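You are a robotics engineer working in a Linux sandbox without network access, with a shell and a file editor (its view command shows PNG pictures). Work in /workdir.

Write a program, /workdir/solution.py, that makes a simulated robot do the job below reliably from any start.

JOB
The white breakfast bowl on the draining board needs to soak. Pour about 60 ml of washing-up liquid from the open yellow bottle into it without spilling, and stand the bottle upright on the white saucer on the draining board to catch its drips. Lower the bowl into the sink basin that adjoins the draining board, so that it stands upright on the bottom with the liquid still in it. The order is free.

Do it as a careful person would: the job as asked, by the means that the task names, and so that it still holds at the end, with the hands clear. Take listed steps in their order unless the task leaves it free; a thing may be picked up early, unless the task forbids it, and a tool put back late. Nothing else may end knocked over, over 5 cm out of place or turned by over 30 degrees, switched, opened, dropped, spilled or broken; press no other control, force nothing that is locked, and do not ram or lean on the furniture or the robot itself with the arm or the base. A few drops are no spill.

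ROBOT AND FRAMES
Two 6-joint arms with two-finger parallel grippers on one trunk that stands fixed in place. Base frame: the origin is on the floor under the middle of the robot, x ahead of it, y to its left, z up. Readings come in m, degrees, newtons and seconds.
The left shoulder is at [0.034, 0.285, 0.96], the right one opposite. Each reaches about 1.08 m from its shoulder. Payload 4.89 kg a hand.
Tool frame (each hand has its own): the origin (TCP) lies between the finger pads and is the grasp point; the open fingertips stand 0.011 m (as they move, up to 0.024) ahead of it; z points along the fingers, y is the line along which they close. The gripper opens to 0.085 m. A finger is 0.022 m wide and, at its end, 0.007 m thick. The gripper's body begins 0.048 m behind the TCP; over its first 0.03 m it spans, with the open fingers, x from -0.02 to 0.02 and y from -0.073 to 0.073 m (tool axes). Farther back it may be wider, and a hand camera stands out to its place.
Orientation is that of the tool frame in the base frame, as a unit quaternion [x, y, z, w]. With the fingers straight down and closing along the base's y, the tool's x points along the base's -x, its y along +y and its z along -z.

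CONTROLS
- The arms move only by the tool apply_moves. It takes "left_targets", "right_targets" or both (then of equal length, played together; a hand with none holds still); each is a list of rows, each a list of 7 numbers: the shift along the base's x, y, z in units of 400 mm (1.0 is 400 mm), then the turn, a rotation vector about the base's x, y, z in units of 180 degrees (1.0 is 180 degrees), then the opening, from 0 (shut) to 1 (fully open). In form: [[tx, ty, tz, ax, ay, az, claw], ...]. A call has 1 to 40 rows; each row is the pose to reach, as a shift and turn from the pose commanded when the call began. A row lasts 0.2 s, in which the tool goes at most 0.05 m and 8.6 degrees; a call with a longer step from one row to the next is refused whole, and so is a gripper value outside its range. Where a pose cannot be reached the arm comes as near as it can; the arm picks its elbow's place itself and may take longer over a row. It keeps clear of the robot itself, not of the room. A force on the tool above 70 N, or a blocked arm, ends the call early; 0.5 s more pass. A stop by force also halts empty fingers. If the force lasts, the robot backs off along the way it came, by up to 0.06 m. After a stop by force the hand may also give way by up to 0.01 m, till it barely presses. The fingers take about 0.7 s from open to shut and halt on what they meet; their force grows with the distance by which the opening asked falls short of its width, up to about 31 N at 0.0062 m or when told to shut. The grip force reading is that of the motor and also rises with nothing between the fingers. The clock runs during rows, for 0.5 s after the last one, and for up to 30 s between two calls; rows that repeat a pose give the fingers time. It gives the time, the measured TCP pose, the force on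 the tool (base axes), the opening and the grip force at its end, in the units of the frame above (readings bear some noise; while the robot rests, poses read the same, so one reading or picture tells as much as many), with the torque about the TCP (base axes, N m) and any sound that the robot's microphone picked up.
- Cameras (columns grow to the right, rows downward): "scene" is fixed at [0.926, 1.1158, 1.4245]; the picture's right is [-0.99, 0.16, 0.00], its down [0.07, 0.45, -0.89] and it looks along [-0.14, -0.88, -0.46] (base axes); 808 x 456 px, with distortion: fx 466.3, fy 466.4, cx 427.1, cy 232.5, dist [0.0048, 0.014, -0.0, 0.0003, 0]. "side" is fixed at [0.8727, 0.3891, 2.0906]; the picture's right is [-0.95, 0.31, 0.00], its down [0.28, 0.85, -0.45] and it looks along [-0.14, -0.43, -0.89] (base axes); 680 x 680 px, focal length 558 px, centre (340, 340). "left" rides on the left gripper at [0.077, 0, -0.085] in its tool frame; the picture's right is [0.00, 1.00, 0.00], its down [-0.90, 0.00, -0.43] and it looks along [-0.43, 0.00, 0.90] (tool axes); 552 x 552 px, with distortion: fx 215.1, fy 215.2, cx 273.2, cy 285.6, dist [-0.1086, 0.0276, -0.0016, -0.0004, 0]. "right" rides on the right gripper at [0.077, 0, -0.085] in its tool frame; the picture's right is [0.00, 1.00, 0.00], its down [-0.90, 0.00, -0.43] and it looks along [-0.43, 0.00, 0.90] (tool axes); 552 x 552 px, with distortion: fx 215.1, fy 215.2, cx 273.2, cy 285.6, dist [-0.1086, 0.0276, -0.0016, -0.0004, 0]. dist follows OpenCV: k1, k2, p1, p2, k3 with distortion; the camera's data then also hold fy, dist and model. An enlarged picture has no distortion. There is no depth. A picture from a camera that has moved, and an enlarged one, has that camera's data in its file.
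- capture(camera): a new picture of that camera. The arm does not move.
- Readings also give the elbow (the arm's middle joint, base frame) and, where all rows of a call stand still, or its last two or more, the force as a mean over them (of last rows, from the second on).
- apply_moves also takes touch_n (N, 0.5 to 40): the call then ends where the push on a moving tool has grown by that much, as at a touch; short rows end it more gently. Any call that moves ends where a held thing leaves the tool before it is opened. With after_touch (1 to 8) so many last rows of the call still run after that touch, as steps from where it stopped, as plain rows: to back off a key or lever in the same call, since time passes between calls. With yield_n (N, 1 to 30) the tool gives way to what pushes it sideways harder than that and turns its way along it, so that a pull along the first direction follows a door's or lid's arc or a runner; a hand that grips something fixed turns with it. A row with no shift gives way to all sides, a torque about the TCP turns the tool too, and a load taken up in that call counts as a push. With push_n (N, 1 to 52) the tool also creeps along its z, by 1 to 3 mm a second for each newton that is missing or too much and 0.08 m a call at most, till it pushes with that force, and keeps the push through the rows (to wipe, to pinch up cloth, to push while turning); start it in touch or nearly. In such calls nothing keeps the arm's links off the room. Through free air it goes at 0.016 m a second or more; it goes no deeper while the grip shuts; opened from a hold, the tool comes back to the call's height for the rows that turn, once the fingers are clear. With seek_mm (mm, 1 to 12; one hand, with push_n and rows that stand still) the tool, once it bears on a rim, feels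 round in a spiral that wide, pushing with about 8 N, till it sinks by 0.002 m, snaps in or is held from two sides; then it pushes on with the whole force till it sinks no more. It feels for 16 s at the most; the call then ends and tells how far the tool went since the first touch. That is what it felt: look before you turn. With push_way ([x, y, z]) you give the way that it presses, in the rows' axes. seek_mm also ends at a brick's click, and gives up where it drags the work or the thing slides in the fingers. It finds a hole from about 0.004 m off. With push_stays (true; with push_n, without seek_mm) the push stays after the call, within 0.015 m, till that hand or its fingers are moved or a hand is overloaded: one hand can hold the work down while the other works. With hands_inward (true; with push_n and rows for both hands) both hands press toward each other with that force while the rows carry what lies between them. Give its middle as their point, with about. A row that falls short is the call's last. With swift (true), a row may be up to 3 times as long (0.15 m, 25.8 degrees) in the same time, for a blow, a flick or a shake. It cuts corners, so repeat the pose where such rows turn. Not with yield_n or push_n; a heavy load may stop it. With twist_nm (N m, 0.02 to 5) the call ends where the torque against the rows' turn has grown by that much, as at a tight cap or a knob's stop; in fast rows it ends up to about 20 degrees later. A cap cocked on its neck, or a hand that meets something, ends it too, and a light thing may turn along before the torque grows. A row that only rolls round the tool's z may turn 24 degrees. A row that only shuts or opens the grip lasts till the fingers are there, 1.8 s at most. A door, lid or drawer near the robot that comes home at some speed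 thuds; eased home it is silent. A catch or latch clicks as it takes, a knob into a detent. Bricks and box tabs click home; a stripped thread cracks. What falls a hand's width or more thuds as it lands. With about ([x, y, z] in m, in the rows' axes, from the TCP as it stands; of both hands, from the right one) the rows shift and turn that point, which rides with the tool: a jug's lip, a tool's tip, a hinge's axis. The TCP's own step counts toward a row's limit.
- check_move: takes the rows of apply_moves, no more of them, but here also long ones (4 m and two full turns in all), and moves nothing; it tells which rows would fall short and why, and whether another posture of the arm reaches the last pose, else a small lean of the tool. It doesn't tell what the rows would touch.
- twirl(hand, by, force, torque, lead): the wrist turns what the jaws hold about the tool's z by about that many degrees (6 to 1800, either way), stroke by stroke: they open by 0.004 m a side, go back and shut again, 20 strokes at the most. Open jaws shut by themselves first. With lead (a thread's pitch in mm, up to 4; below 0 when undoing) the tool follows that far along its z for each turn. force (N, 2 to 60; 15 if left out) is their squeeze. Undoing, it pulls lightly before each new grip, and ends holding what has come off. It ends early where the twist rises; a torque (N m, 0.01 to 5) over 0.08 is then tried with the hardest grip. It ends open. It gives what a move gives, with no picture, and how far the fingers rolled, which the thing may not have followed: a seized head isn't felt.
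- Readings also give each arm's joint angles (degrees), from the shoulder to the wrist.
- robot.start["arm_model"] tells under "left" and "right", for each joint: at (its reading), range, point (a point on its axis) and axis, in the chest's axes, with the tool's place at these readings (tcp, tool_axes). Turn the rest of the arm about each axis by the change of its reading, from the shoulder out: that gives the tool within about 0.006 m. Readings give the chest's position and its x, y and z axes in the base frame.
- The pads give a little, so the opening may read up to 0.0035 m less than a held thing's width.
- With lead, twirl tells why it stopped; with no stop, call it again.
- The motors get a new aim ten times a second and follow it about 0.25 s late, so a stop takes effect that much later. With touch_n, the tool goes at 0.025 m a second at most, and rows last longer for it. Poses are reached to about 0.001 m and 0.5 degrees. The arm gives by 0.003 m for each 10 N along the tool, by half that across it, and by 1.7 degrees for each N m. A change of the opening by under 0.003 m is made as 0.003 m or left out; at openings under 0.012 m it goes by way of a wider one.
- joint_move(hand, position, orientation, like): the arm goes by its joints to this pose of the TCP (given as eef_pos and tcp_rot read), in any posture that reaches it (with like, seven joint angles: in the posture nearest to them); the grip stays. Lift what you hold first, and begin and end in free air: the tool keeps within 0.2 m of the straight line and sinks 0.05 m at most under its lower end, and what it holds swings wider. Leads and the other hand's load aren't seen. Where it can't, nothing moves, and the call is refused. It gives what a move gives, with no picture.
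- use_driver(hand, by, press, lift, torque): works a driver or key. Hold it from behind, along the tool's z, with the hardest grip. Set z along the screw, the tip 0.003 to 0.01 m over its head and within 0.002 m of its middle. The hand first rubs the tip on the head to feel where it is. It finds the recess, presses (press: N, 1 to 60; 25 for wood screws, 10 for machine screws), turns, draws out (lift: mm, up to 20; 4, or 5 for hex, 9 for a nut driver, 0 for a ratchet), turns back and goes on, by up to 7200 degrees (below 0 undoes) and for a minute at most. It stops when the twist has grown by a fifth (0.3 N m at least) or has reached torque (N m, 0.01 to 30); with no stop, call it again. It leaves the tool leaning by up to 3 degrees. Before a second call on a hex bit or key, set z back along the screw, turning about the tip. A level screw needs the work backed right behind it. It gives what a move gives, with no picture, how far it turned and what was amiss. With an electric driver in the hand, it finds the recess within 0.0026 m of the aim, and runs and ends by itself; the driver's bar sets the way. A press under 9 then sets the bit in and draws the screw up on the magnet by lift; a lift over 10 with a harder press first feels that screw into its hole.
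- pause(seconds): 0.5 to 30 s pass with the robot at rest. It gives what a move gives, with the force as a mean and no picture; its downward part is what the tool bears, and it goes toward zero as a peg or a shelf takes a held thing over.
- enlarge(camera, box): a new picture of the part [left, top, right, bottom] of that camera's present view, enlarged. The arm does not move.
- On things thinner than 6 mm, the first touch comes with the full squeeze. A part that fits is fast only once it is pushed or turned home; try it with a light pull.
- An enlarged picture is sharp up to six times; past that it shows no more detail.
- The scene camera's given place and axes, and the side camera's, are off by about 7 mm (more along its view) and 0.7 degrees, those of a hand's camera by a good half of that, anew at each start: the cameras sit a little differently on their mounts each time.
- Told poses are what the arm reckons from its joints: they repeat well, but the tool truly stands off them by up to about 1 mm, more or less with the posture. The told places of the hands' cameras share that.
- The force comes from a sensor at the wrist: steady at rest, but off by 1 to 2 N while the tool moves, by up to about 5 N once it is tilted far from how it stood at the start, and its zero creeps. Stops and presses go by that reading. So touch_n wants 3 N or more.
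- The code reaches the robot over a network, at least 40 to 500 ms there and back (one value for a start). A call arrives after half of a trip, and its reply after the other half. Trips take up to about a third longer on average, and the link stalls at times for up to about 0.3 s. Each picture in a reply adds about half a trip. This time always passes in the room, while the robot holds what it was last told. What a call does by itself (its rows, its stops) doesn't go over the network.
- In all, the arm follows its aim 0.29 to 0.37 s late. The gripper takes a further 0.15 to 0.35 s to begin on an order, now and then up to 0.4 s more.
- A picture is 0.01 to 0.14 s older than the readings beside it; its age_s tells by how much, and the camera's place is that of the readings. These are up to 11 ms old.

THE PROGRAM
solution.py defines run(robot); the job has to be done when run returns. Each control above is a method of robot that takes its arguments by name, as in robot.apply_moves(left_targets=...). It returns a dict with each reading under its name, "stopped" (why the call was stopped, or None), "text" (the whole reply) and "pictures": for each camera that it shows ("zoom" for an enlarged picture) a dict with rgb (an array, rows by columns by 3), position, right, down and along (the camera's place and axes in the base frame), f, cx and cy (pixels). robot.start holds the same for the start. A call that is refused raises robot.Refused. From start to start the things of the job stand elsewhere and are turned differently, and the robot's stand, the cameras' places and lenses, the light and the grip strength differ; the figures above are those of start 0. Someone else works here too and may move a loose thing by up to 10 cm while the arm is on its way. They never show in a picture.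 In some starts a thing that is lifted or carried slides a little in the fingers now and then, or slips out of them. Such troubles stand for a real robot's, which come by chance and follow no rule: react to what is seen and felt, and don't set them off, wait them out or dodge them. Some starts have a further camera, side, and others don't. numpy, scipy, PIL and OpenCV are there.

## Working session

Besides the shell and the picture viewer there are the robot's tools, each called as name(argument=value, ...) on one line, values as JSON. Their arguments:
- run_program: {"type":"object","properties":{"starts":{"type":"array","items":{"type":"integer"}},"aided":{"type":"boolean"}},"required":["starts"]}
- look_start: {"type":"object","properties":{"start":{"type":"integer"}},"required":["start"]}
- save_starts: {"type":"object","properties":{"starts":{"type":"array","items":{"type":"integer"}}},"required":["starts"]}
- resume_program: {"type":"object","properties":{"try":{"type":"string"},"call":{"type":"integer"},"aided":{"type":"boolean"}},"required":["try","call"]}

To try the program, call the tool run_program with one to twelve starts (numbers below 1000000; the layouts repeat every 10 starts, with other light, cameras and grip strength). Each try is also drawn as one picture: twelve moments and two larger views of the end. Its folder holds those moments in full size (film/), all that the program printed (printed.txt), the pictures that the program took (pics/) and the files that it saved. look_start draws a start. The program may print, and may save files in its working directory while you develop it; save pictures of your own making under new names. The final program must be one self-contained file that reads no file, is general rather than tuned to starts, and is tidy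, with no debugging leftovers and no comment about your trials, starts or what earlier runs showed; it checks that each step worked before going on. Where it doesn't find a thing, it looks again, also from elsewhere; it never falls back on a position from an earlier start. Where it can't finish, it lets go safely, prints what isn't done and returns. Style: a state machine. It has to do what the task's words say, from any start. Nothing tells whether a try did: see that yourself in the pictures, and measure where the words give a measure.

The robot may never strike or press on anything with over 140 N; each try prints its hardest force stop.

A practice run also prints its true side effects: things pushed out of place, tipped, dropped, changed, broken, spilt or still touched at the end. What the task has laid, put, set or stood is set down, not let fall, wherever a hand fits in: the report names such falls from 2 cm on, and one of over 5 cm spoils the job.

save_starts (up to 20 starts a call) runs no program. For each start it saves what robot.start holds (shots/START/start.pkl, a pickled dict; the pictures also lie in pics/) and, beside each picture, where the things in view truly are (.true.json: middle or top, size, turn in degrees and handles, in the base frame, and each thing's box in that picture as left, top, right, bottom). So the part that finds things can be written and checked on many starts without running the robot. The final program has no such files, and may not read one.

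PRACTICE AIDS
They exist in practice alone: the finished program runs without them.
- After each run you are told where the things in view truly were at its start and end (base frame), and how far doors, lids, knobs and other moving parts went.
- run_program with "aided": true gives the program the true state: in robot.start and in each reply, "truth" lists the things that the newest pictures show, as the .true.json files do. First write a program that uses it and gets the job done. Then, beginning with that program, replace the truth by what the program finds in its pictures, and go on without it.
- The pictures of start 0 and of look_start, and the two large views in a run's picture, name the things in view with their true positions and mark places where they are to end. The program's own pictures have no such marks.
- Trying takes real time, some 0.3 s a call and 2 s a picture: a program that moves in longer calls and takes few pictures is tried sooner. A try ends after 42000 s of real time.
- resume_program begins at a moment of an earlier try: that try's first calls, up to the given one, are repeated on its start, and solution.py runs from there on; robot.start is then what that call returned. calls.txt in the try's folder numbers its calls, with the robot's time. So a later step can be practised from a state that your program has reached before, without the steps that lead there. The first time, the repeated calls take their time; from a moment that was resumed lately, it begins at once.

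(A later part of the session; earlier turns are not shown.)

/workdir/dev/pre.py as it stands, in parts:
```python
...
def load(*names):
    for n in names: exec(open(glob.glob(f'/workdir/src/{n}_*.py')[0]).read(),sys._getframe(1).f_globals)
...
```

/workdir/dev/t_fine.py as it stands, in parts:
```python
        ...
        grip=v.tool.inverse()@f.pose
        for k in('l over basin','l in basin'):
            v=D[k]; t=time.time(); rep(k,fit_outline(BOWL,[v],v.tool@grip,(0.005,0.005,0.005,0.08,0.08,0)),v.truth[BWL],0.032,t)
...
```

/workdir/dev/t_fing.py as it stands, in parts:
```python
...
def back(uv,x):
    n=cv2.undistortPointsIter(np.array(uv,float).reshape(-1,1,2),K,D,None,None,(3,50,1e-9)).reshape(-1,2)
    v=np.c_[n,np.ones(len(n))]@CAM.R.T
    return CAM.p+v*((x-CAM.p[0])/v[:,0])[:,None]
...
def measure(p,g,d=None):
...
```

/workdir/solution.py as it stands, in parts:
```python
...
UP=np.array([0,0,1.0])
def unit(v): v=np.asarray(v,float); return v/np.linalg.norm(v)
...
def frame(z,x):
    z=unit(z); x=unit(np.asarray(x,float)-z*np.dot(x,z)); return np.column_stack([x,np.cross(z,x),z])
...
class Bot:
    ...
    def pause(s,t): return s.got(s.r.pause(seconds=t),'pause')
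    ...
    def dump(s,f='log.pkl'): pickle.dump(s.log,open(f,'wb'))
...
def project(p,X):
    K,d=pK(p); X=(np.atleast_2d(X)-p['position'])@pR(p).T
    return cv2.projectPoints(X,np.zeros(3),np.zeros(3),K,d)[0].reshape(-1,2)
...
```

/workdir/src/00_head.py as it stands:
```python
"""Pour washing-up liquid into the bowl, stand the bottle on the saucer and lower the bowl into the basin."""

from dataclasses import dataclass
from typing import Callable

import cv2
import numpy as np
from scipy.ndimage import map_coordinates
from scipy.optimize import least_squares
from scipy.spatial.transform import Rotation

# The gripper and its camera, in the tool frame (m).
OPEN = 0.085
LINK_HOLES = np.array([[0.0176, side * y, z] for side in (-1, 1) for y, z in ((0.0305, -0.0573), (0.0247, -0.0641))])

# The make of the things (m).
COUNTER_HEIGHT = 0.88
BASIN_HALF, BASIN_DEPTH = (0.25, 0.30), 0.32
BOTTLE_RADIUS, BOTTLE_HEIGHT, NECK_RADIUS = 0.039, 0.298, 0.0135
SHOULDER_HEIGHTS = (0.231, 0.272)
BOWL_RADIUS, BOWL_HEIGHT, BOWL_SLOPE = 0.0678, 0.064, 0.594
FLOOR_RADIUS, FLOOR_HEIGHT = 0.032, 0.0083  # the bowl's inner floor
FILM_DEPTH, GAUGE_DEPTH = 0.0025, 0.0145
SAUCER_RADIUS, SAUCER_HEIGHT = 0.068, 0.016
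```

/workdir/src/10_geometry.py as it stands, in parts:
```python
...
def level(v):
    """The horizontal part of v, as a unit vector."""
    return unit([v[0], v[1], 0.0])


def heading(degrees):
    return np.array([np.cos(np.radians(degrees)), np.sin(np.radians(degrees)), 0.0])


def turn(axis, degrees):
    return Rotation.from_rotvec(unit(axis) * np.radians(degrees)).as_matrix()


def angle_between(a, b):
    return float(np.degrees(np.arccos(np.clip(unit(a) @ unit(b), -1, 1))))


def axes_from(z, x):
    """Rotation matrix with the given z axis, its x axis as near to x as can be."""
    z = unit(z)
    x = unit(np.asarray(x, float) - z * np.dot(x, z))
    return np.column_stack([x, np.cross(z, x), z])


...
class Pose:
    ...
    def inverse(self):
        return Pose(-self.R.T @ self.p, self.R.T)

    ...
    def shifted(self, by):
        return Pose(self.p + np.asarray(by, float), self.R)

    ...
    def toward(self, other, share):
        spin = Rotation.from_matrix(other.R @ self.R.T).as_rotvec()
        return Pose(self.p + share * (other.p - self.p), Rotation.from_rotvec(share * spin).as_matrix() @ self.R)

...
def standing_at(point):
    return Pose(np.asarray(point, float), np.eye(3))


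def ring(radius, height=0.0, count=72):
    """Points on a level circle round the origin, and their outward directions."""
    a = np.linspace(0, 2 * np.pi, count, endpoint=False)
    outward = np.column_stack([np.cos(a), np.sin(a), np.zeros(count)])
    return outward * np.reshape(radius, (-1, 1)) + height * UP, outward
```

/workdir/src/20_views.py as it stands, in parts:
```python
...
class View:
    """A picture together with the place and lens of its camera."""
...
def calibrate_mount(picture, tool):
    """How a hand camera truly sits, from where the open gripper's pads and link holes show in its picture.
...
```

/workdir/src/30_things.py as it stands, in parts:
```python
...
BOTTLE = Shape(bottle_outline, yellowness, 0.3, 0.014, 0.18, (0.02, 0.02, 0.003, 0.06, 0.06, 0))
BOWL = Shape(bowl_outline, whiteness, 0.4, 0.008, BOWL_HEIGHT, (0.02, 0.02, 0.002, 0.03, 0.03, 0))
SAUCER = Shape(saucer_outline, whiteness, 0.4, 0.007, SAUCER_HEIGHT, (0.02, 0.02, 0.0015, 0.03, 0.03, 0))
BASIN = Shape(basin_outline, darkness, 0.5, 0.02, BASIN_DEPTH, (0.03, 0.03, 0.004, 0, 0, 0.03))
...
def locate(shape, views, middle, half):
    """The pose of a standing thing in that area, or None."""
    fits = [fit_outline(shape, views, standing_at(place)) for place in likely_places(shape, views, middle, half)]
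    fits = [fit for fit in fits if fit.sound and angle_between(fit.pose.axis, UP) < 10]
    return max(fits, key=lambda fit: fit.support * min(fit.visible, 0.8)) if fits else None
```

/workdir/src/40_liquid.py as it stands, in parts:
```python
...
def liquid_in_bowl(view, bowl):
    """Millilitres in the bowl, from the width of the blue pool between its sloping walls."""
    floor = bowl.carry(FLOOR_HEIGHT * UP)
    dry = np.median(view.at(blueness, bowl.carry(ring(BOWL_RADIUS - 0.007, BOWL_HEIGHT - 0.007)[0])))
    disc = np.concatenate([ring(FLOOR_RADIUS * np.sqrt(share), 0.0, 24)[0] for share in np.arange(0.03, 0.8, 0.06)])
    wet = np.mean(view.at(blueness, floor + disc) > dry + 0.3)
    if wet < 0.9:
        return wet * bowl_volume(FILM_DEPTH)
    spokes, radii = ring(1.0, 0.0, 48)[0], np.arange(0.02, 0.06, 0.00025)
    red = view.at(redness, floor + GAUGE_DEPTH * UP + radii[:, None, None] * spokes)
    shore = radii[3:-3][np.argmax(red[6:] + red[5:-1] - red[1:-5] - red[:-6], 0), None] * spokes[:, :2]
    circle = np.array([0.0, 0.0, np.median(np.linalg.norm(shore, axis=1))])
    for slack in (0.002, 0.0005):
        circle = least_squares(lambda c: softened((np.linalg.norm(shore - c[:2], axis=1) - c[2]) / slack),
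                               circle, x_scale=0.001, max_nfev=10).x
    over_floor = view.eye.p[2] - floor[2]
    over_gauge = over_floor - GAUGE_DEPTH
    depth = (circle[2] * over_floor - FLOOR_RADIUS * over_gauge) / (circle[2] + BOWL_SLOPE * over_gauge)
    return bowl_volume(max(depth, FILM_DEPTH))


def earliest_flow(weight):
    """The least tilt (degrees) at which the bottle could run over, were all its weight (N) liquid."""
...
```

run_program(starts=[9], aided=true)

```text
start 9: the program ran to its end; ended at 29 s after 21 calls; force stops 0; side effects: none; picture: runs/010_start9/film.png
truly, at the start (base frame, m): washing-up liquid bottle middle [0.761, -0.462, 1.031], turned -145.0 degrees; breakfast bowl middle [0.706, -0.264, 0.913], turned 115.0 degrees; saucer middle [0.954, -0.194, 0.888], turned 45.0 degrees; right sink bowl top [0.885, 0.315, 0.56], turned -90.0 degrees
truly, at the end (base frame, m): washing-up liquid bottle middle [0.761, -0.462, 1.031], turned -145.0 degrees; breakfast bowl middle [0.706, -0.264, 0.913], turned 115.0 degrees; saucer middle [0.954, -0.194, 0.888], turned 45.0 degrees; right sink bowl top [0.885, 0.315, 0.56], turned -90.0 degrees; washing-up liquid bottle cap middle [1.0, -0.4, 0.893], turned -90.0 degrees; degreaser bottle middle [0.975, -0.284, 1.613], turned 105.0 degrees; plate rack middle [1.002, -0.688, 1.519], turned -90.0 degrees; sponge middle [1.165, -0.305, 1.484]; sponge middle [1.159, -0.309, 1.516]
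t by 0.017 m and 0.0 degrees; no clear posture reaches the last pose from here)', 'right hand would fall short': 'row 1 (row 1: joint 3 at its end (1 is at the shoulder); short by 0.017 m and 0.0 degrees; no clear posture reaches the last pose from here)', 'pictures': {}}
1.06 {'stopped': None, 'text': 'right hand would fall short: row 1 (row 1: joint 3 at its end (1 is at the shoulder); short by 0.026 m and 0.0 degrees; no clear posture reaches the last pose from here)', 'right hand would fall short': 'row 1 (row 1: joint 3 at its end (1 is at the shoulder); short by 0.026 m and 0.0 degrees; no clear posture reaches the last pose from here)', 'pictures': {}}
1.08 {'stopped': None, 'text': 'right hand would fall short: row 1 (row 1: joint 3 at its end (1 is at the shoulder); short by 0.047 m and 0.0 degrees; no clear posture reaches the last pose from here)', 'right hand would fall short': 'row 1 (row 1: joint 3 at its end (1 is at the shoulder); short by 0.047 m and 0.0 degrees; no clear posture reaches the last pose from here)', 'pictures': {}}
None [1.0337, -0.4195, 1.2469] [0.707, 0.001, 0.707, -0.001] [-10.5, 61.2, 0.0, 1.1, -27.7, -79.5, -0.1] 11.4
time_s: 11.4
left_eef_pos: [0.4563, 0.1286, 1.185]
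left_tcp_rot: [0.0, 1.0, -0.001, 0.001]
left_ft_force: [-0.5, 0.2, -0.2]
left_ft_torque: [-0.03, -0.06, 0.02]
left_opening: 0.0853
left_gripper_force: 0.1
left_joint angles: [20.5, -2.3, 0.0, 86.1, 83.9, 89.9, 20.5]
left_elbow: [0.0419, 0.4191, 1.385]
right_eef_pos: [1.0337, -0.4195, 1.2469]
right_tcp_rot: [0.707, 0.001, 0.707, -0.001]
right_ft_force: [-3.0, 0.5, -1.8]
right_ft_torque: [-0.04, -0.16, 0.0]
right_opening: 0.0853
right_gripper_force: 0.2
right_joint angles: [-10.5, 61.2, 0.0, 1.1, -27.7, -79.5, -0.1]
right_elbow: [0.4271, -0.4812, 1.1651]
right hand out of reach, approached as far as the arm can: row 13 (row 13: joint 3 at its end (1 is at the shoulder); short by 0.017 m and 0.0 degrees)
right joints allow a turn about the tool's z of: [170.0, -170.0]
chest position: [0.0001, -0.0001, 0.9599]
chest axes: [[1.0, 0.0001, 0.0001], [-0.0001, 1.0, -0.0001], [-0.0001, 0.0001, 1.0]]
None [0.9334, -0.4202, 1.2475] [0.707, 0.001, 0.707, 0.0] 14.4
None [0.8341, -0.4202, 1.2474] [0.707, 0.001, 0.708, 0.0] 17.4
0.45 None 0.0384 0.0 1.7000000000000028
0 None 0.0 29.7 1.6999999999999993
0.45 None 0.038 0.0 1.8000000000000007
1 None 0.0853 0.1 2.099999999999998
2.3000000000000007
1.1999999999999993
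1.1999999999999993 ['left_mean force', 'right_mean force']
```

```bash
cd /workdir && head -c 2500 runs/010_start9/printed.txt; grep -h "short" runs/00[89]*/printed.txt | cut -c1-200
```

```text
{'stopped': None, 'text': 'every row is in reach', 'every row is in reach': '', 'pictures': {}}
{'stopped': None, 'text': 'right hand would fall short: row 2 (row 2: joint 3 at its end (1 is at the shoulder); short by 0.35 m and 0.0 degrees; no clear posture reaches the last pose from here)', 'right hand would fall short': 'row 2 (row 2: joint 3 at its end (1 is at the shoulder); short by 0.35 m and 0.0 degrees; no clear posture reaches the last pose from here)', 'pictures': {}}
1.0 {'stopped': None, 'text': 'every row is in reach', 'every row is in reach': '', 'pictures': {}}
1.03 {'stopped': None, 'text': 'every row is in reach', 'every row is in reach': '', 'pictures': {}}
1.04 {'stopped': None, 'text': 'right hand would fall short: row 1 (row 1: joint 3 at its end (1 is at the shoulder); short by 0.007 m and 0.0 degrees; no clear posture reaches the last pose from here; it does with the tool turned by [0.0, -30.0, 0.0] degrees about the base axes)', 'right hand would fall short': 'row 1 (row 1: joint 3 at its end (1 is at the shoulder); short by 0.007 m and 0.0 degrees; no clear posture reaches the last pose from here; it does with the tool turned by [0.0, -30.0, 0.0] degrees about the base axes)', 'pictures': {}}
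1.045 {'stopped': None, 'text': 'right hand would fall short: row 1 (row 1: joint 3 at its end (1 is at the shoulder); short by 0.012 m and 0.0 degrees; no clear posture reaches the last pose from here; it does with the tool turned by [0.0, -30.0, 0.0] degrees about the base axes)', 'right hand would fall short': 'row 1 (row 1: joint 3 at its end (1 is at the shoulder); short by 0.012 m and 0.0 degrees; no clear posture reaches the last pose from here; it does with the tool turned by [0.0, -30.0, 0.0] degrees about the base axes)', 'pictures': {}}
1.05 {'stopped': None, 'text': 'right hand would fall short: row 1 (row 1: joint 3 at its end (1 is at the shoulder); short by 0.017 m and 0.0 degrees; no clear posture reaches the last pose from here)', 'right hand would fall short': 'row 1 (row 1: joint 3 at its end (1 is at the shoulder); short by 0.017 m and 0.0 degrees; no clear posture reaches the last pose from here)', 'pictures': {}}
1.06 {'stopped': None, 'text': 'right hand would fall short: row 1 (row 1: joint 3 at its end (1 is at the shoulder); short by 0.026 m and 0.0 degrees; no clear posture reaches the last pose from here)', 'right hand would fall short': 'row 1 (row 1: joint 3 at its end (1 is at the shoulder); short by 0.026 m and
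```

```bash
cd /workdir && python3 - <<'E'
s=open('src/00_head.py').read()
s=s.replace('''from dataclasses import dataclass
from typing''','''import time
from dataclasses import dataclass
from typing''')
s=s.replace('''# The gripper and its camera, in the tool frame (m).
OPEN = 0.085
''','''# The robot (m, s); the gripper's parts and its camera are given in the tool frame.
LEFT_BASE, RIGHT_BASE = np.array([0.06, 0.42, 0.96]), np.array([0.06, -0.42, 0.96])
ROW_TIME, ROW_SHIFT, MOST_ROWS = 0.2, 0.4, 40
OPEN = 0.085
CAMERA_PLACE, CAMERA_TILT = np.array([0.077, 0.0, -0.085]), 25.4
''')
s=s.replace("SAUCER_RADIUS, SAUCER_HEIGHT = 0.068, 0.016\n","SAUCER_RADIUS, SAUCER_HEIGHT, SAUCER_FLOOR = 0.068, 0.016, 0.008\n")
open('src/00_head.py','w').write(s)
s=open('src/40_liquid.py').read()
s=s.replace("np.arange(0.02, 0.06, 0.00025)","np.arange(0.02, 0.063, 0.00025)")
open('src/40_liquid.py','w').write(s.rstrip('\n')+'\n\n\n')
s=open('src/30_things.py').read().rstrip('\n')+'''


class Setback(Exception):
    """A step did not work out."""


@dataclass
class Thing:
    name: str
    shape: Shape
    pose: Pose = None

    def find(self, views, area):
        fit = locate(self.shape, views, *area)
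        if fit is None:
            raise Setback(f"the {self.name} is not to be seen")
        self.pose = fit.pose

    def confirm(self, views, slack=0.008):
        """Refine the pose from new pictures, in which the thing must still be where it was."""
        fit = fit_outline(self.shape, views, self.pose)
        middle = self.shape.pivot * UP
        if not fit.sound or np.linalg.norm(fit.pose.carry(middle) - self.pose.carry(middle)) > slack:
            raise Setback(f"the {self.name} is not where it was")
        self.pose = fit.pose


'''
open('src/30_things.py','w').write(s)
E
cat > src/50_arms.py <<'E'
# ---------------------------------------------------------------- arms

class Arm:
    """One arm with its gripper and its camera."""

    def __init__(self, robot, side):
        self.robot, self.side = robot, side
        self.mount = None  # the correction to the camera's told place
        self.load = self.hold = None  # the thing in the hand, and its pose in the tool frame
        self.claw = 1.0
        self.note(robot.start)

    def note(self, reply):
        spin = Rotation.from_quat(reply[f"{self.side}_tcp_rot"])
        self.pose = Pose(np.array(reply[f"{self.side}_eef_pos"], float), spin.as_matrix())
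        self.opening, self.time = reply[f"{self.side}_opening"], reply["time_s"]
        if self.load:
            self.load.pose = self.pose @ self.hold
        return reply

    def targets(self, poses):
        rows = [np.r_[(pose.p - self.pose.p) / ROW_SHIFT,
                      Rotation.from_matrix(pose.R @ self.pose.R.T).as_rotvec() / np.pi, self.claw] for pose in poses]
        return {f"{self.side}_targets": np.array(rows).tolist()}

    def reaches(self, pose):
        return "every row is in reach" in self.robot.check_move(**self.targets([pose]))["text"]

    def play(self, poses):
        """Go through the poses, one a row."""
        stopped = self.note(self.robot.apply_moves(**self.targets(poses)))["stopped"]
        if stopped:
            raise Setback(stopped)

    def move(self, *way, speed=0.15, spin=28.0):
        """Follow the poses with a soft start and stop, at a mean speed in m or degrees a second."""
        poses = [self.pose, *way]
        gaps = np.array([a.gap(b) for a, b in zip(poses, way)])
        rows = np.r_[0, np.cumsum(np.max(gaps / [speed, spin], 1) / ROW_TIME + 1e-6)]
        legs = int(np.ceil(rows[-1] / (MOST_ROWS - 3)))
        share = np.r_[np.linspace(0, 1, int(rows[-1] / legs) + 2)[1:], 1, 1]
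        for leg in range(legs):
            places = np.interp((leg + share ** 2 * (3 - 2 * share)) * rows[-1] / legs, rows, np.arange(len(poses)))
            starts = np.minimum(places.astype(int), len(way) - 1)
            self.play([poses[i].toward(poses[i + 1], place - i) for i, place in zip(starts, places)])
        distance, angle = self.pose.gap(way[-1])
        if distance > 0.01 or angle > 4:
            raise Setback(f"the {self.side} hand does not get where it should")

    def swing(self, pose, posture):
        """Go to the pose by the joints, in the posture nearest to the given joint angles."""
        self.note(self.robot.joint_move(hand=self.side, position=pose.p.tolist(), like=posture,
                                        orientation=Rotation.from_matrix(pose.R).as_quat().tolist()))

    def tool_for(self, load_pose):
        return load_pose @ self.hold.inverse()

    def carry(self, *way, speed=0.1, spin=22.0):
        """Move the held thing through these poses."""
        self.move(*map(self.tool_for, way), speed=speed, spin=spin)

    def touch_down(self, height):
        """Lower the held thing till it bears on something, which is expected at that height."""
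        drops = np.arange(0.003, max(self.load.pose.p[2] - height, 0) + 0.015, 0.003)
        rows = [self.pose.shifted(-drop * UP) for drop in drops[:MOST_ROWS]]
        if not self.note(self.robot.apply_moves(**self.targets(rows), touch_n=3))["stopped"]:
            raise Setback(f"the {self.load.name} comes down on nothing")

    def grip(self, claw):
        self.claw = claw
        self.play([self.pose] * 3)

    def take(self, thing, hold):
        self.load, self.hold = thing, hold

    def let_go(self, claw):
        self.load = self.hold = None
        self.grip(claw)

    def rest(self, seconds):
        """Wait; gives the mean downward force on the tool."""
        return -self.note(self.robot.pause(seconds=seconds))[f"{self.side}_mean force"][2]

    def look(self):
        picture = self.robot.capture(camera=self.side)["pictures"][self.side]
        if self.mount is None and self.opening > OPEN - 0.001:
            self.mount = calibrate_mount(picture, self.pose)
        return View(picture, self.pose, self.mount, self.opening)

    def zoom(self, box):
        picture = self.robot.enlarge(camera=self.side, box=box)["pictures"]["zoom"]
        return View(picture, self.pose, self.mount, self.opening)

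    def look_from(self, place, target, top):
        """Take a picture of the target from that place, with its upper edge toward top."""
        axes = axes_from(target - place, top) @ turn([0, 1, 0], CAMERA_TILT - 12)
        self.move(Pose(place - axes @ CAMERA_PLACE, axes))
        return self.look()


def route(start, goal, obstacle, clearance):
    """Poses on the straight way from start to goal, pushed aside where that passes too near the obstacle."""
    way = [start.toward(goal, share) for share in np.linspace(0, 1, 100)]
    offsets = [(pose.p - obstacle) * [1, 1, 0] for pose in way]
    return [pose.shifted(unit(offset) * max(0.0, clearance - np.linalg.norm(offset)))
            for pose, offset in zip(way, offsets)] + [goal]


def upright(place, height, ahead):
    """A thing standing over that place with its foot at that height and its x axis toward ahead."""
    return Pose(np.array([place[0], place[1], height]), axes_from(UP, ahead))


def bottle_grip(bottle):
    """The tool pose round the bottle's body. The fingers point up by 2 degrees at most, to keep the wrist high."""
    point = bottle.carry(GRIP_HEIGHT * UP)
    ahead = level(point - RIGHT_BASE)
    axes = axes_from(ahead + (np.radians(2) - max(0.0, bottle.axis @ ahead)) * UP, bottle.axis)
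    return Pose(point - 0.005 * axes[:, 2], axes)


def bottle_hold(tool, bottle):
    """The bottle's pose in the tool frame, where the pads centre it; its x axis lies along the fingers."""
    seen = tool.inverse() @ bottle
    axis = unit(seen.axis * [1, 0, 1])
    return Pose(seen.carry(GRIP_HEIGHT * UP) * [1, 0, 1] - GRIP_HEIGHT * axis, axes_from(axis, [0, 0, 1]))


def bowl_grip(bowl):
    """The tool pose astride the bowl's wall, on the side that faces the left arm."""
    return Pose(bowl.p, axes_from(bowl.axis, level(LEFT_BASE - bowl.p))) @ RIM_GRIP


def pouring_pose(bowl, tilt):
    """The bottle beside the bowl, tilted about its middle toward it, as low as its foot and the hand allow."""
    axes = turn([-1, 0, 0], tilt)
    rise, reach = axes[2, 2], axes[1, 2]
    rim = bowl.carry(BOWL_HEIGHT * UP)
    over_foot = BOTTLE_HEIGHT * rise + BOTTLE_RADIUS * reach
    height = max(rim[2] + 0.055, CARRY_HEIGHT + over_foot, HAND_HEIGHT + (BOTTLE_HEIGHT - GRIP_HEIGHT) * rise)
    mouth = np.array([rim[0], rim[1] - 0.012 - (BOTTLE_HEIGHT - GRIP_HEIGHT) * (1 - reach), height])
    return Pose(mouth - BOTTLE_HEIGHT * axes[:, 2], axes)


E
cat > src/45_plan.py <<'E'
# ---------------------------------------------------------------- the plan (m, degrees, ml)

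WANTED, ENOUGH = 60.0, 52.0
MOST_SETBACKS = 10

BOARD_AREA = np.array([0.89, -0.25, COUNTER_HEIGHT]), (0.3, 0.45)  # middle and half size of a search
BASIN_AREA = np.array([0.9, 0.35, COUNTER_HEIGHT - BASIN_DEPTH]), (0.2, 0.25)
BASIN_LOOKOUT = np.array([0.72, 0.50, 1.26]), np.array([0.86, 0.30, 0.88]), [0, -1, 0]  # camera, target, top
BOARD_LOOKOUT = np.array([0.70, 0.16, 1.34]), np.array([0.85, -0.20, 0.90]), [0, -1, 0.5]
RIGHT_LOOKOUT = Pose(np.array([0.54, -0.40, 1.21]), axes_from(heading(8) - 0.21 * UP, UP))
SIDESTEPS = np.array([[0.0, 0.0, 0.0], [-0.03, -0.10, 0.02], [-0.02, 0.09, -0.04]])  # for looking again

WRIST_DOWN = Pose(np.array([0.40, -0.62, 1.24]), axes_from(-UP, [-1, 0, 0]))
WRIST_LEVEL = Pose(np.array([0.54, -0.42, 1.23]), axes_from([1, 0, 0], UP))
WRIST_UNDERSLUNG = [-34, -27, 0, 118, 0, -56, 0]  # joint angles that leave the wrist free to roll for pouring
RIGHT_PARKED = RIGHT_LOOKOUT.shifted([-0.02, -0.18, 0.0])

GRIP_HEIGHT = 0.155  # over the bottle's foot
CARRY_HEIGHT, HAND_HEIGHT = COUNTER_HEIGHT + 0.047, COUNTER_HEIGHT + 0.115
RIM_GRIP = Pose(np.array([0.0623, 0.0, 0.057]), axes_from([-0.446, 0, -0.895], [0, 1, 0]))  # in the bowl's frame
RIM_CLAW = 0.45
BASIN_SPOT, BASIN_SIDE = np.array([-0.095, -0.07, 0.0]), 42  # place and grip side where the forearm clears the basin
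PASSING = 0.14  # between the middles of a carried and a standing thing


E
cat > src/60_job.py <<'E'
# ---------------------------------------------------------------- the job

class Job:
    """The state machine. Each state does one step, checks it and names the next state."""

    def __init__(self, robot):
        self.left, self.right = Arm(robot, "left"), Arm(robot, "right")
        self.bottle, self.bowl = Thing("bottle", BOTTLE), Thing("bowl", BOWL)
        self.saucer, self.basin = Thing("saucer", SAUCER), Thing("basin", BASIN)
        self.prepared = self.poured = self.stood = self.sunk = False
        self.surveys = 0
        self.homes = {}  # where each held thing was taken from
        self.weight = self.gauge = None
        self.amount = 0.0

    def next_step(self):
        if not self.stood:
            if not self.right.load:
                return self.take_bottle
            return self.stand_bottle if self.poured else self.aim_bottle
        if not self.sunk:
            return self.lower_bowl if self.left.load else self.take_bowl
        return self.inspect

    # ---- looking round

    def prepare(self):
        """Turn the right hand level, its camera on top."""
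        self.right.move(WRIST_DOWN)
        self.right.swing(WRIST_LEVEL, WRIST_UNDERSLUNG)
        self.prepared = True
        return self.survey

    def survey(self):
        """Find the basin and what stands on the draining board; each time from other places."""
        aside = SIDESTEPS[self.surveys % len(SIDESTEPS)]
        self.surveys += 1
        if not self.right.load:
            self.right.move(RIGHT_LOOKOUT.shifted(aside))
        over_basin, over_board = (self.left.look_from(place + aside, target, top)
                                  for place, target, top in (BASIN_LOOKOUT, BOARD_LOOKOUT))
        if self.basin.pose is None:
            self.basin.find([over_basin], BASIN_AREA)
        if not self.right.load:
            self.bottle.find([over_board, self.right.look()], BOARD_AREA)
        if not self.stood:
            self.saucer.find([over_board, over_basin], BOARD_AREA)
        if not self.sunk:
            self.bowl.find([over_board, over_basin], BOARD_AREA)
        return self.next_step()

    # ---- the bottle

    def take_bottle(self):
        """Close in on the bottle by stages, looking at each, then grip and lift it."""
        hand = self.right
        room = np.linalg.norm((self.bottle.pose.p - RIGHT_BASE)[:2]) - 0.45
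        for distance in np.minimum([0.2, 0.13, 0.09, 0.06, 0.03], room):
            hand.move(bottle_grip(self.bottle.pose) @ standing_at([0.2 * distance, 0, -distance]),
                      speed=0.15 if distance > 0.1 else 0.05)
            self.bottle.confirm([hand.look(), self.left.look()])
        hand.move(bottle_grip(self.bottle.pose), speed=0.04)
        unladen = hand.rest(0.5)
        hand.grip(0.0)
        if not self.holds_bottle():
            raise Setback("the fingers missed the bottle")
        hand.take(self.bottle, bottle_hold(hand.pose, self.bottle.pose))
        home = self.homes[hand] = hand.pose @ hand.hold
        hand.carry(home.shifted(0.02 * UP), upright(home.p, CARRY_HEIGHT, home.R[:, 0]), speed=0.04, spin=8)
        self.weight = hand.rest(1.0) - unladen
        self.check_bottle_hold(self.left.look())
        return self.next_step()

    def holds_bottle(self):
        return abs(self.right.opening - 2 * BOTTLE_RADIUS + 0.004) < 0.006

    def check_bottle_hold(self, side_view):
        """See how the bottle now sits in the fingers."""
        fit = fit_outline(BOTTLE, [self.right.look(), side_view], self.bottle.pose, (0.004, 0.004, 0.012, 0.05, 0.05, 0))
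        if not (self.holds_bottle() and fit.sound):
            raise Setback("the bottle does not sit in the hand as it should")
        self.right.take(self.bottle, bottle_hold(self.right.pose, fit.pose))
        self.bottle.pose = self.right.pose @ self.right.hold

    def tilt(self):
        return angle_between(self.bottle.pose.axis, UP)

    def tilt_to(self, tilt, spin=22.0):
        self.right.carry(*(pouring_pose(self.bowl.pose, t) for t in np.linspace(self.tilt(), tilt, 20)[1:]), spin=spin)

    def aim_bottle(self):
        """Carry the bottle to the bowl's side and tilt it till its mouth is over the bowl, short of running."""
        self.bowl.confirm([self.left.look()])
        self.right.carry(*route(self.bottle.pose, pouring_pose(self.bowl.pose, 0), self.bowl.pose.p, PASSING))
        self.check_bottle_hold(self.left.look())
        middle = self.bowl.pose.carry(BOWL_HEIGHT / 2 * UP)
        view = self.left.look_from(middle + [-0.02, 0.09, 0.22], middle, [0, -1, 0])
        self.bowl.confirm([view])
        self.gauge = Gauge(self.left, self.bowl, view)
        self.tilt_to(earliest_flow(self.weight + 1.0) - 12)
        self.check_bottle_hold(self.left.look())
        self.amount = self.gauge.settled()
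        return self.start_flow if self.amount < ENOUGH else self.end_pouring

    def start_flow(self):
        """Tilt the bottle by small steps till the bowl begins to fill."""
        self.tilt_to(earliest_flow(self.weight + 1.0) - 2, spin=5)
        while self.gauge.read(self.right.time) < self.amount + 2:
            if self.tilt() > 125:
                raise Setback("nothing runs from the bottle")
            self.right.play([pouring_pose(self.bowl.pose, self.tilt() + 0.5) @ self.right.hold.inverse()])
        return self.meter_flow

    def meter_flow(self):
        return self.check_amount

    def tip_back(self):
        tilt = self.tilt()
        self.right.play([self.right.tool_for(pouring_pose(self.bowl.pose, tilt - back)) for back in (6, 12, 15)])

    def check_amount(self):
        """Let the last drops fall, then measure."""
        self.right.rest(2.0)
        self.amount = self.gauge.settled()
        return self.start_flow if self.amount < ENOUGH else self.end_pouring

    def end_pouring(self):
        self.poured = True
        self.tilt_to(0)
        return self.stand_bottle

    def saucer_spot(self):
        """The bottle's pose on the saucer; leaning a little and short of the middle where the reach ends."""
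        hand, floor = self.right, self.saucer.pose.carry(SAUCER_FLOOR * UP)
        ahead = level(floor - RIGHT_BASE)
        rise = np.degrees(np.arcsin(hand.hold.axis[2]))
        for short in np.arange(0, 0.021, 0.004):
            lean = turn(np.cross(ahead, UP), min(500 * short, 3, 4 - rise))
            spot = Pose(floor - short * ahead, lean @ axes_from(UP, ahead))
            if hand.reaches(hand.tool_for(spot.shifted(0.015 * UP + 0.002 * ahead))):
                return spot
        raise Setback("the saucer is out of reach")

    def stand_bottle(self):
        """Carry the bottle to the saucer, set it down by touch and draw the hand back."""
        hand, middle = self.right, self.saucer.pose.p
        place = np.array([middle[0] - 0.2, max(middle[1] + 0.25, self.bowl.pose.p[1] + 0.15), 1.15])
        self.saucer.confirm([self.left.look_from(place, middle + 0.07 * UP, UP)])
        spot = self.saucer_spot()
        before = Pose(np.r_[spot.p[:2], CARRY_HEIGHT] - 0.03 * level(spot.p - RIGHT_BASE), spot.R)
        hand.carry(*route(self.bottle.pose, before, self.bowl.pose.p, PASSING))
        for _ in range(2):
            view = self.left.look()
            self.saucer.confirm([view])
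            self.check_bottle_hold(view)
            spot = self.saucer_spot()
            hand.carry(spot.shifted(0.015 * UP), speed=0.04)
        for _ in range(3):
            hand.touch_down(spot.p[2])
            self.check_bottle_hold(self.left.look())
            if self.bottle.pose.p[2] < spot.p[2] + 0.006:
                break
        else:
            raise Setback("the bottle does not come down on the saucer's floor")
        hand.let_go(1.0)
        self.draw_back_right()
        self.check_bottle_stands([hand.look(), self.left.look()])
        hand.move(RIGHT_PARKED)
        return self.take_bowl

    def check_bottle_stands(self, views):
        self.stood = False
        self.bottle.confirm(views, slack=0.02)
        offset = np.linalg.norm((self.bottle.pose.p - self.saucer.pose.p)[:2])
        if offset > SAUCER_RADIUS - BOTTLE_RADIUS or self.tilt() > 5:
            raise Setback("the bottle does not stand upright on the saucer")
        self.stood = True

    def draw_back_right(self):
        hand = self.right
        room = np.clip(np.linalg.norm((hand.pose.p - RIGHT_BASE)[:2]) - 0.45, 0.0, 0.18)
        hand.move(hand.pose.shifted(room * (0.15 * UP - level(hand.pose.axis))), speed=0.08)

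    # ---- the bowl

    def take_bowl(self):
        """Close in on the bowl's rim by stages, looking at each, then pinch its wall and lift it."""
        hand = self.left
        for distance in (0.16, 0.1, 0.065, 0.04):
            hand.claw = 1.0 if distance > 0.1 else RIM_CLAW
            hand.move(bowl_grip(self.bowl.pose) @ standing_at([0, 0, -distance]), speed=0.15 if distance > 0.1 else 0.05)
            self.bowl.confirm([hand.look()])
        hand.move(bowl_grip(self.bowl.pose), speed=0.04)
        hand.grip(0.0)
        if not self.holds_bowl():
            raise Setback("the fingers missed the bowl")
        hand.take(self.bowl, RIM_GRIP.inverse())
        home = self.homes[hand] = hand.pose @ hand.hold
        hand.carry(upright(home.p, COUNTER_HEIGHT + 0.04, home.R[:, 0]), speed=0.04)
        self.check_bowl_hold()
        return self.lower_bowl

    def holds_bowl(self):
        return 0.0015 < self.left.opening < 0.015

    def check_bowl_hold(self):
        fit = fit_outline(BOWL, [self.left.look()], self.bowl.pose, (0.004, 0.004, 0.006, 0.05, 0.05, 0))
        if not (self.holds_bowl() and fit.sound):
            raise Setback("the bowl does not sit in the hand as it should")
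        return fit.pose

    def lower_bowl(self):
        """Carry the bowl over the basin, set it on the bottom by touch and take the hand out."""
        hand, spot = self.left, self.basin.pose.p + BASIN_SPOT
        over = upright(spot, self.bowl.pose.p[2], self.bowl.pose.R[:, 0])
        hand.carry(*route(self.bowl.pose, over, self.bottle.pose.p, PASSING), speed=0.08)
        hand.carry(upright(spot, over.p[2], heading(BASIN_SIDE)))
        self.check_bowl_hold()
        hand.carry(upright(spot, spot[2] + 0.04, heading(BASIN_SIDE)), speed=0.08)
        self.check_bowl_hold()
        for _ in range(3):
            height = hand.pose.p[2]
            hand.touch_down(spot[2])
            if self.bowl.pose.p[2] < spot[2] + 0.008 or height - hand.pose.p[2] < 0.004:
                break
        hand.let_go(RIM_CLAW)
        self.sunk = True
        self.draw_back_left(COUNTER_HEIGHT - 0.08)
        return self.inspect

    def draw_back_left(self, height):
        hand = self.left
        clear = hand.pose @ standing_at([0, 0, -0.04])
        hand.move(clear, speed=0.04)
        hand.move(clear.shifted(max(0.0, height - clear.p[2]) * UP))

    # ---- the end, and ways out of trouble

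    def inspect(self):
        """See that the bowl stands in the basin with its liquid, and that the bottle is still on the saucer."""
        view = self.left.look()
        self.bowl.confirm([view], slack=0.03)
        if angle_between(self.bowl.pose.axis, UP) > 8:
            raise Setback("the bowl does not stand upright")
        print("in basin", Gauge(self.left, self.bowl, view).settled())
        self.draw_back_left(COUNTER_HEIGHT + 0.25)
        self.check_bottle_stands([self.right.look(), self.left.look_from(*BOARD_LOOKOUT)])
        return None

    def recover(self):
        """Bring the hands into a safe state, and look round again."""
        if not self.prepared:
            return self.prepare
        if self.right.load and self.holds_bottle():
            if self.tilt() > 15:
                self.tip_back()
                self.tilt_to(0)
            self.right.carry(upright(self.bottle.pose.p - 0.03 * self.bottle.pose.R[:, 0], CARRY_HEIGHT, self.bottle.pose.R[:, 0]))
        else:
            self.right.let_go(1.0)
            self.draw_back_right()
        if self.left.load and self.holds_bowl():
            return self.lower_bowl
        if self.left.claw < 1:
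            self.left.let_go(RIM_CLAW)
            self.draw_back_left(COUNTER_HEIGHT + 0.3)
            self.left.grip(1.0)
        return self.survey

    def give_up(self):
        return None

    def report(self):
        for done, what in ((self.poured, f"about {WANTED:.0f} ml poured into the bowl ({self.amount:.0f} ml measured)"),
                           (self.stood, "bottle stood on the saucer"), (self.sunk, "bowl lowered into the basin")):
            print("done:" if done else "NOT DONE:", what)


def run(robot):
    job = Job(robot)
    state, setbacks = job.prepare, 0
    while state:
        try:
            state = state()
        except (Setback, robot.Refused) as trouble:
            print(f"{state.__name__}: {trouble}")
            setbacks += 1
            state = job.recover if setbacks < MOST_SETBACKS else job.give_up if setbacks == MOST_SETBACKS else None
    job.report()
E
cat > src/55_gauge.py <<'E'
class Gauge:
    """Reads how much is in the bowl through a camera that stands still, and keeps the time of each reading."""

    def __init__(self, arm, bowl, view):
        self.arm, self.bowl = arm, bowl
        pixels = view.project(bowl.pose.carry(ring(BOWL_RADIUS + 0.01, BOWL_HEIGHT)[0]))
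        middle, half = (pixels.min(0) + pixels.max(0)) / 2, np.ptp(pixels, axis=0).max() / 2
        self.box = np.clip(np.r_[middle - half, middle + half], 0, len(view.rgb)).astype(int).tolist()
        self.period = 0.0  # seconds from one reading to the next
        self.clock = 0.0
        self.readings = []  # (time, ml)

    def read(self, since=None):
        """A new reading; since is the robot's time in a reply that came after the last one."""
        view = self.arm.zoom(self.box)
        self.bowl.confirm([view])
        self.clock = (self.clock if since is None else since) + self.period
        self.readings.append((self.clock, liquid_in_bowl(view, self.bowl.pose)))
        return self.readings[-1][1]

    def settled(self, count=3):
        """The amount at rest. The time that this takes tells how long a reading takes."""
        self.arm.rest(0.5)
        start = self.arm.time
        amount = float(np.median([self.read() for _ in range(count)]))
        self.arm.rest(0.5)
        self.period = (self.arm.time - start - 1.0) / (count + 0.6)
        self.readings.clear()
        return amount


E
cat > dev/wrap.py <<'E'


# ======================= development wrapper
import pickle as _pk, functools as _ft, zlib as _zl
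np.set_printoptions(precision=4, suppress=True, linewidth=220)
class _Proxy:
    def __init__(s,r): s.r=r; s.start=r.start; s.Refused=r.Refused; s.log=[]; s.truth={}; s.state=''; s.t=0; s.T0=time.time(); s.see(r.start); s.last=r.start
    def see(s,r):
        for t in r.get('truth') or []: s.truth[t['name']]=t
    def __getattr__(s,n):
        f=getattr(s.r,n)
        def g(**kw):
            t=time.time(); r=f(**kw); dt=time.time()-t; s.see(r); s.t=r.get('time_s',s.t)
            if 'time_s' in r: s.last=r
            s.log.append((s.state,n,kw,r,dt))
            if dt>6: print('   slow call',len(s.log),n,'%.0f s real'%dt,'t',s.t)
            if r.get('stopped'): print('   stopped',len(s.log),r['stopped'][:110])
            extra=[l for l in r['text'].split('\n') if any(w in l for w in('sound','heard','reach','micro')) and n!='check_move']
            if extra: print('   note',len(s.log),extra)
            return r
        return g
_N={'bottle':('washing-up liquid bottle',0.149),'bowl':('breakfast bowl',0.032),'saucer':('saucer',0.008),'basin':('right sink bowl',0)}
_P=None
def _err(name,pose):
    t=_P.truth.get(_N[name][0])
    if t is None: return 'at %s tilt %.1f'%(pose.p,angle_between(pose.axis,UP))
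    return 'err %s tilt %.1f/%s'%(((pose.carry(_N[name][1]*UP)-np.array(t.get('centre',t.get('top'))))*1e3).round(1),angle_between(pose.axis,UP),t.get('tilt'))
_fit0=fit_outline; _last=[None]
def fit_outline(*a,**k):
    _last[0]=_fit0(*a,**k); return _last[0]
def _sup(): return 'sup %.2f vis %.2f'%(_last[0].support,_last[0].visible)
def _wrap_thing(n):
    f=getattr(Thing,n)
    def g(self,*a,**k):
        try: f(self,*a,**k)
        except Setback:
            print('   ',n,self.name,'FAILED',_sup(),_err(self.name,_last[0].pose),'old',_err(self.name,self.pose) if self.pose else None); raise
        if _P.state not in('start_flow','meter_flow','check_amount'): print('   ',n,self.name,_err(self.name,self.pose),_sup() if n!='find' else '')
    setattr(Thing,n,g)
_wrap_thing('find'); _wrap_thing('confirm')
_cbh=Job.check_bottle_hold
def _check_bottle_hold(self,*a):
    try: _cbh(self,*a)
    finally: print('    hold',_err('bottle',self.bottle.pose),_sup(),'hold',self.right.hold.p,self.right.hold.axis,'open',self.right.opening)
Job.check_bottle_hold=_check_bottle_hold
_cwh=Job.check_bowl_hold
def _check_bowl_hold(self,*a):
    try: return _cwh(self,*a)
    finally: print('    bowl hold nominal',_err('bowl',self.bowl.pose),'fit',_err('bowl',_last[0].pose),_sup(),'open',self.left.opening)
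Job.check_bowl_hold=_check_bowl_hold
_read=Gauge.read
def _gread(self,*a):
    v=_read(self,*a); print('    gauge call %d clock %.2f ml %.1f tilt %.2f'%(len(_P.log),self.clock,v,_J.tilt()),_sup()); return v
Gauge.read=_gread
exec(_DEV)
def _wrap_state(n):
    f=getattr(Job,n)
    @_ft.wraps(f)
    def g(self):
        global _J
        _J=self; _P.state=n; print('==',n,'call',len(_P.log),'t',_P.t,'real %.0f'%(time.time()-_P.T0),'weight',self.weight,'period',self.gauge and round(self.gauge.period,2),flush=True); return f(self)
    setattr(Job,n,g)
for _n in 'prepare survey take_bottle aim_bottle start_flow meter_flow check_amount top_up end_pouring stand_bottle take_bowl lower_bowl inspect recover give_up'.split():
    if hasattr(Job,_n): _wrap_state(_n)
_run=run
def run(robot):
    global _P
    _P=_Proxy(robot)
    try: _run(_P)
    finally:
        print('real %.0f'%(time.time()-_P.T0)); _pk.dump(_P.log,open('log.pkl','wb'))
E
cat > dev/dry.py <<'E'
def _dry(self):
    self.amount=60
    return self.end_pouring
Job.start_flow=_dry
E
cat > dev/build.sh <<'E'
#!/bin/bash
# dev/build.sh [override.py] : solution.py with the logging wrapper;  dev/build.sh final : the plain program
cd /workdir
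if [ "$1" = final ]; then cat src/*.py > solution.py; else
{ cat src/*.py; echo; echo "_DEV=r'''"; [ -n "$1" ] && cat "$1"; echo "'''"; cat dev/wrap.py; } > solution.py; fi
python3 -m py_compile solution.py && wc -l solution.py; rm -rf __pycache__
E
chmod +x dev/build.sh; dev/build.sh dev/dry.py; python3 -c "
exec(open('solution.py').read()); print(earliest_flow(6.3),earliest_flow(8)); print(pouring_pose(standing_at([0.7,0,0.88]),0),pouring_pose(standing_at([0.7,0,0.88]),90))"
```

```text
1053 solution.py
85.0 81.0
Pose(p=array([ 0.7  , -0.155,  0.927]), R=array([[ 1., -0.,  0.],
       [ 0.,  1.,  0.],
       [-0.,  0.,  1.]])) Pose(p=array([ 0.7  , -0.31 ,  0.999]), R=array([[ 1., -0.,  0.],
       [ 0.,  0.,  1.],
       [-0., -1.,  0.]]))
```

```bash
cd /workdir && wc -l src/*.py
```

```text
   30 src/00_head.py
   80 src/10_geometry.py
  168 src/20_views.py
  167 src/30_things.py
   41 src/40_liquid.py
   25 src/45_plan.py
  144 src/50_arms.py
   31 src/55_gauge.py
  289 src/60_job.py
  975 total
```

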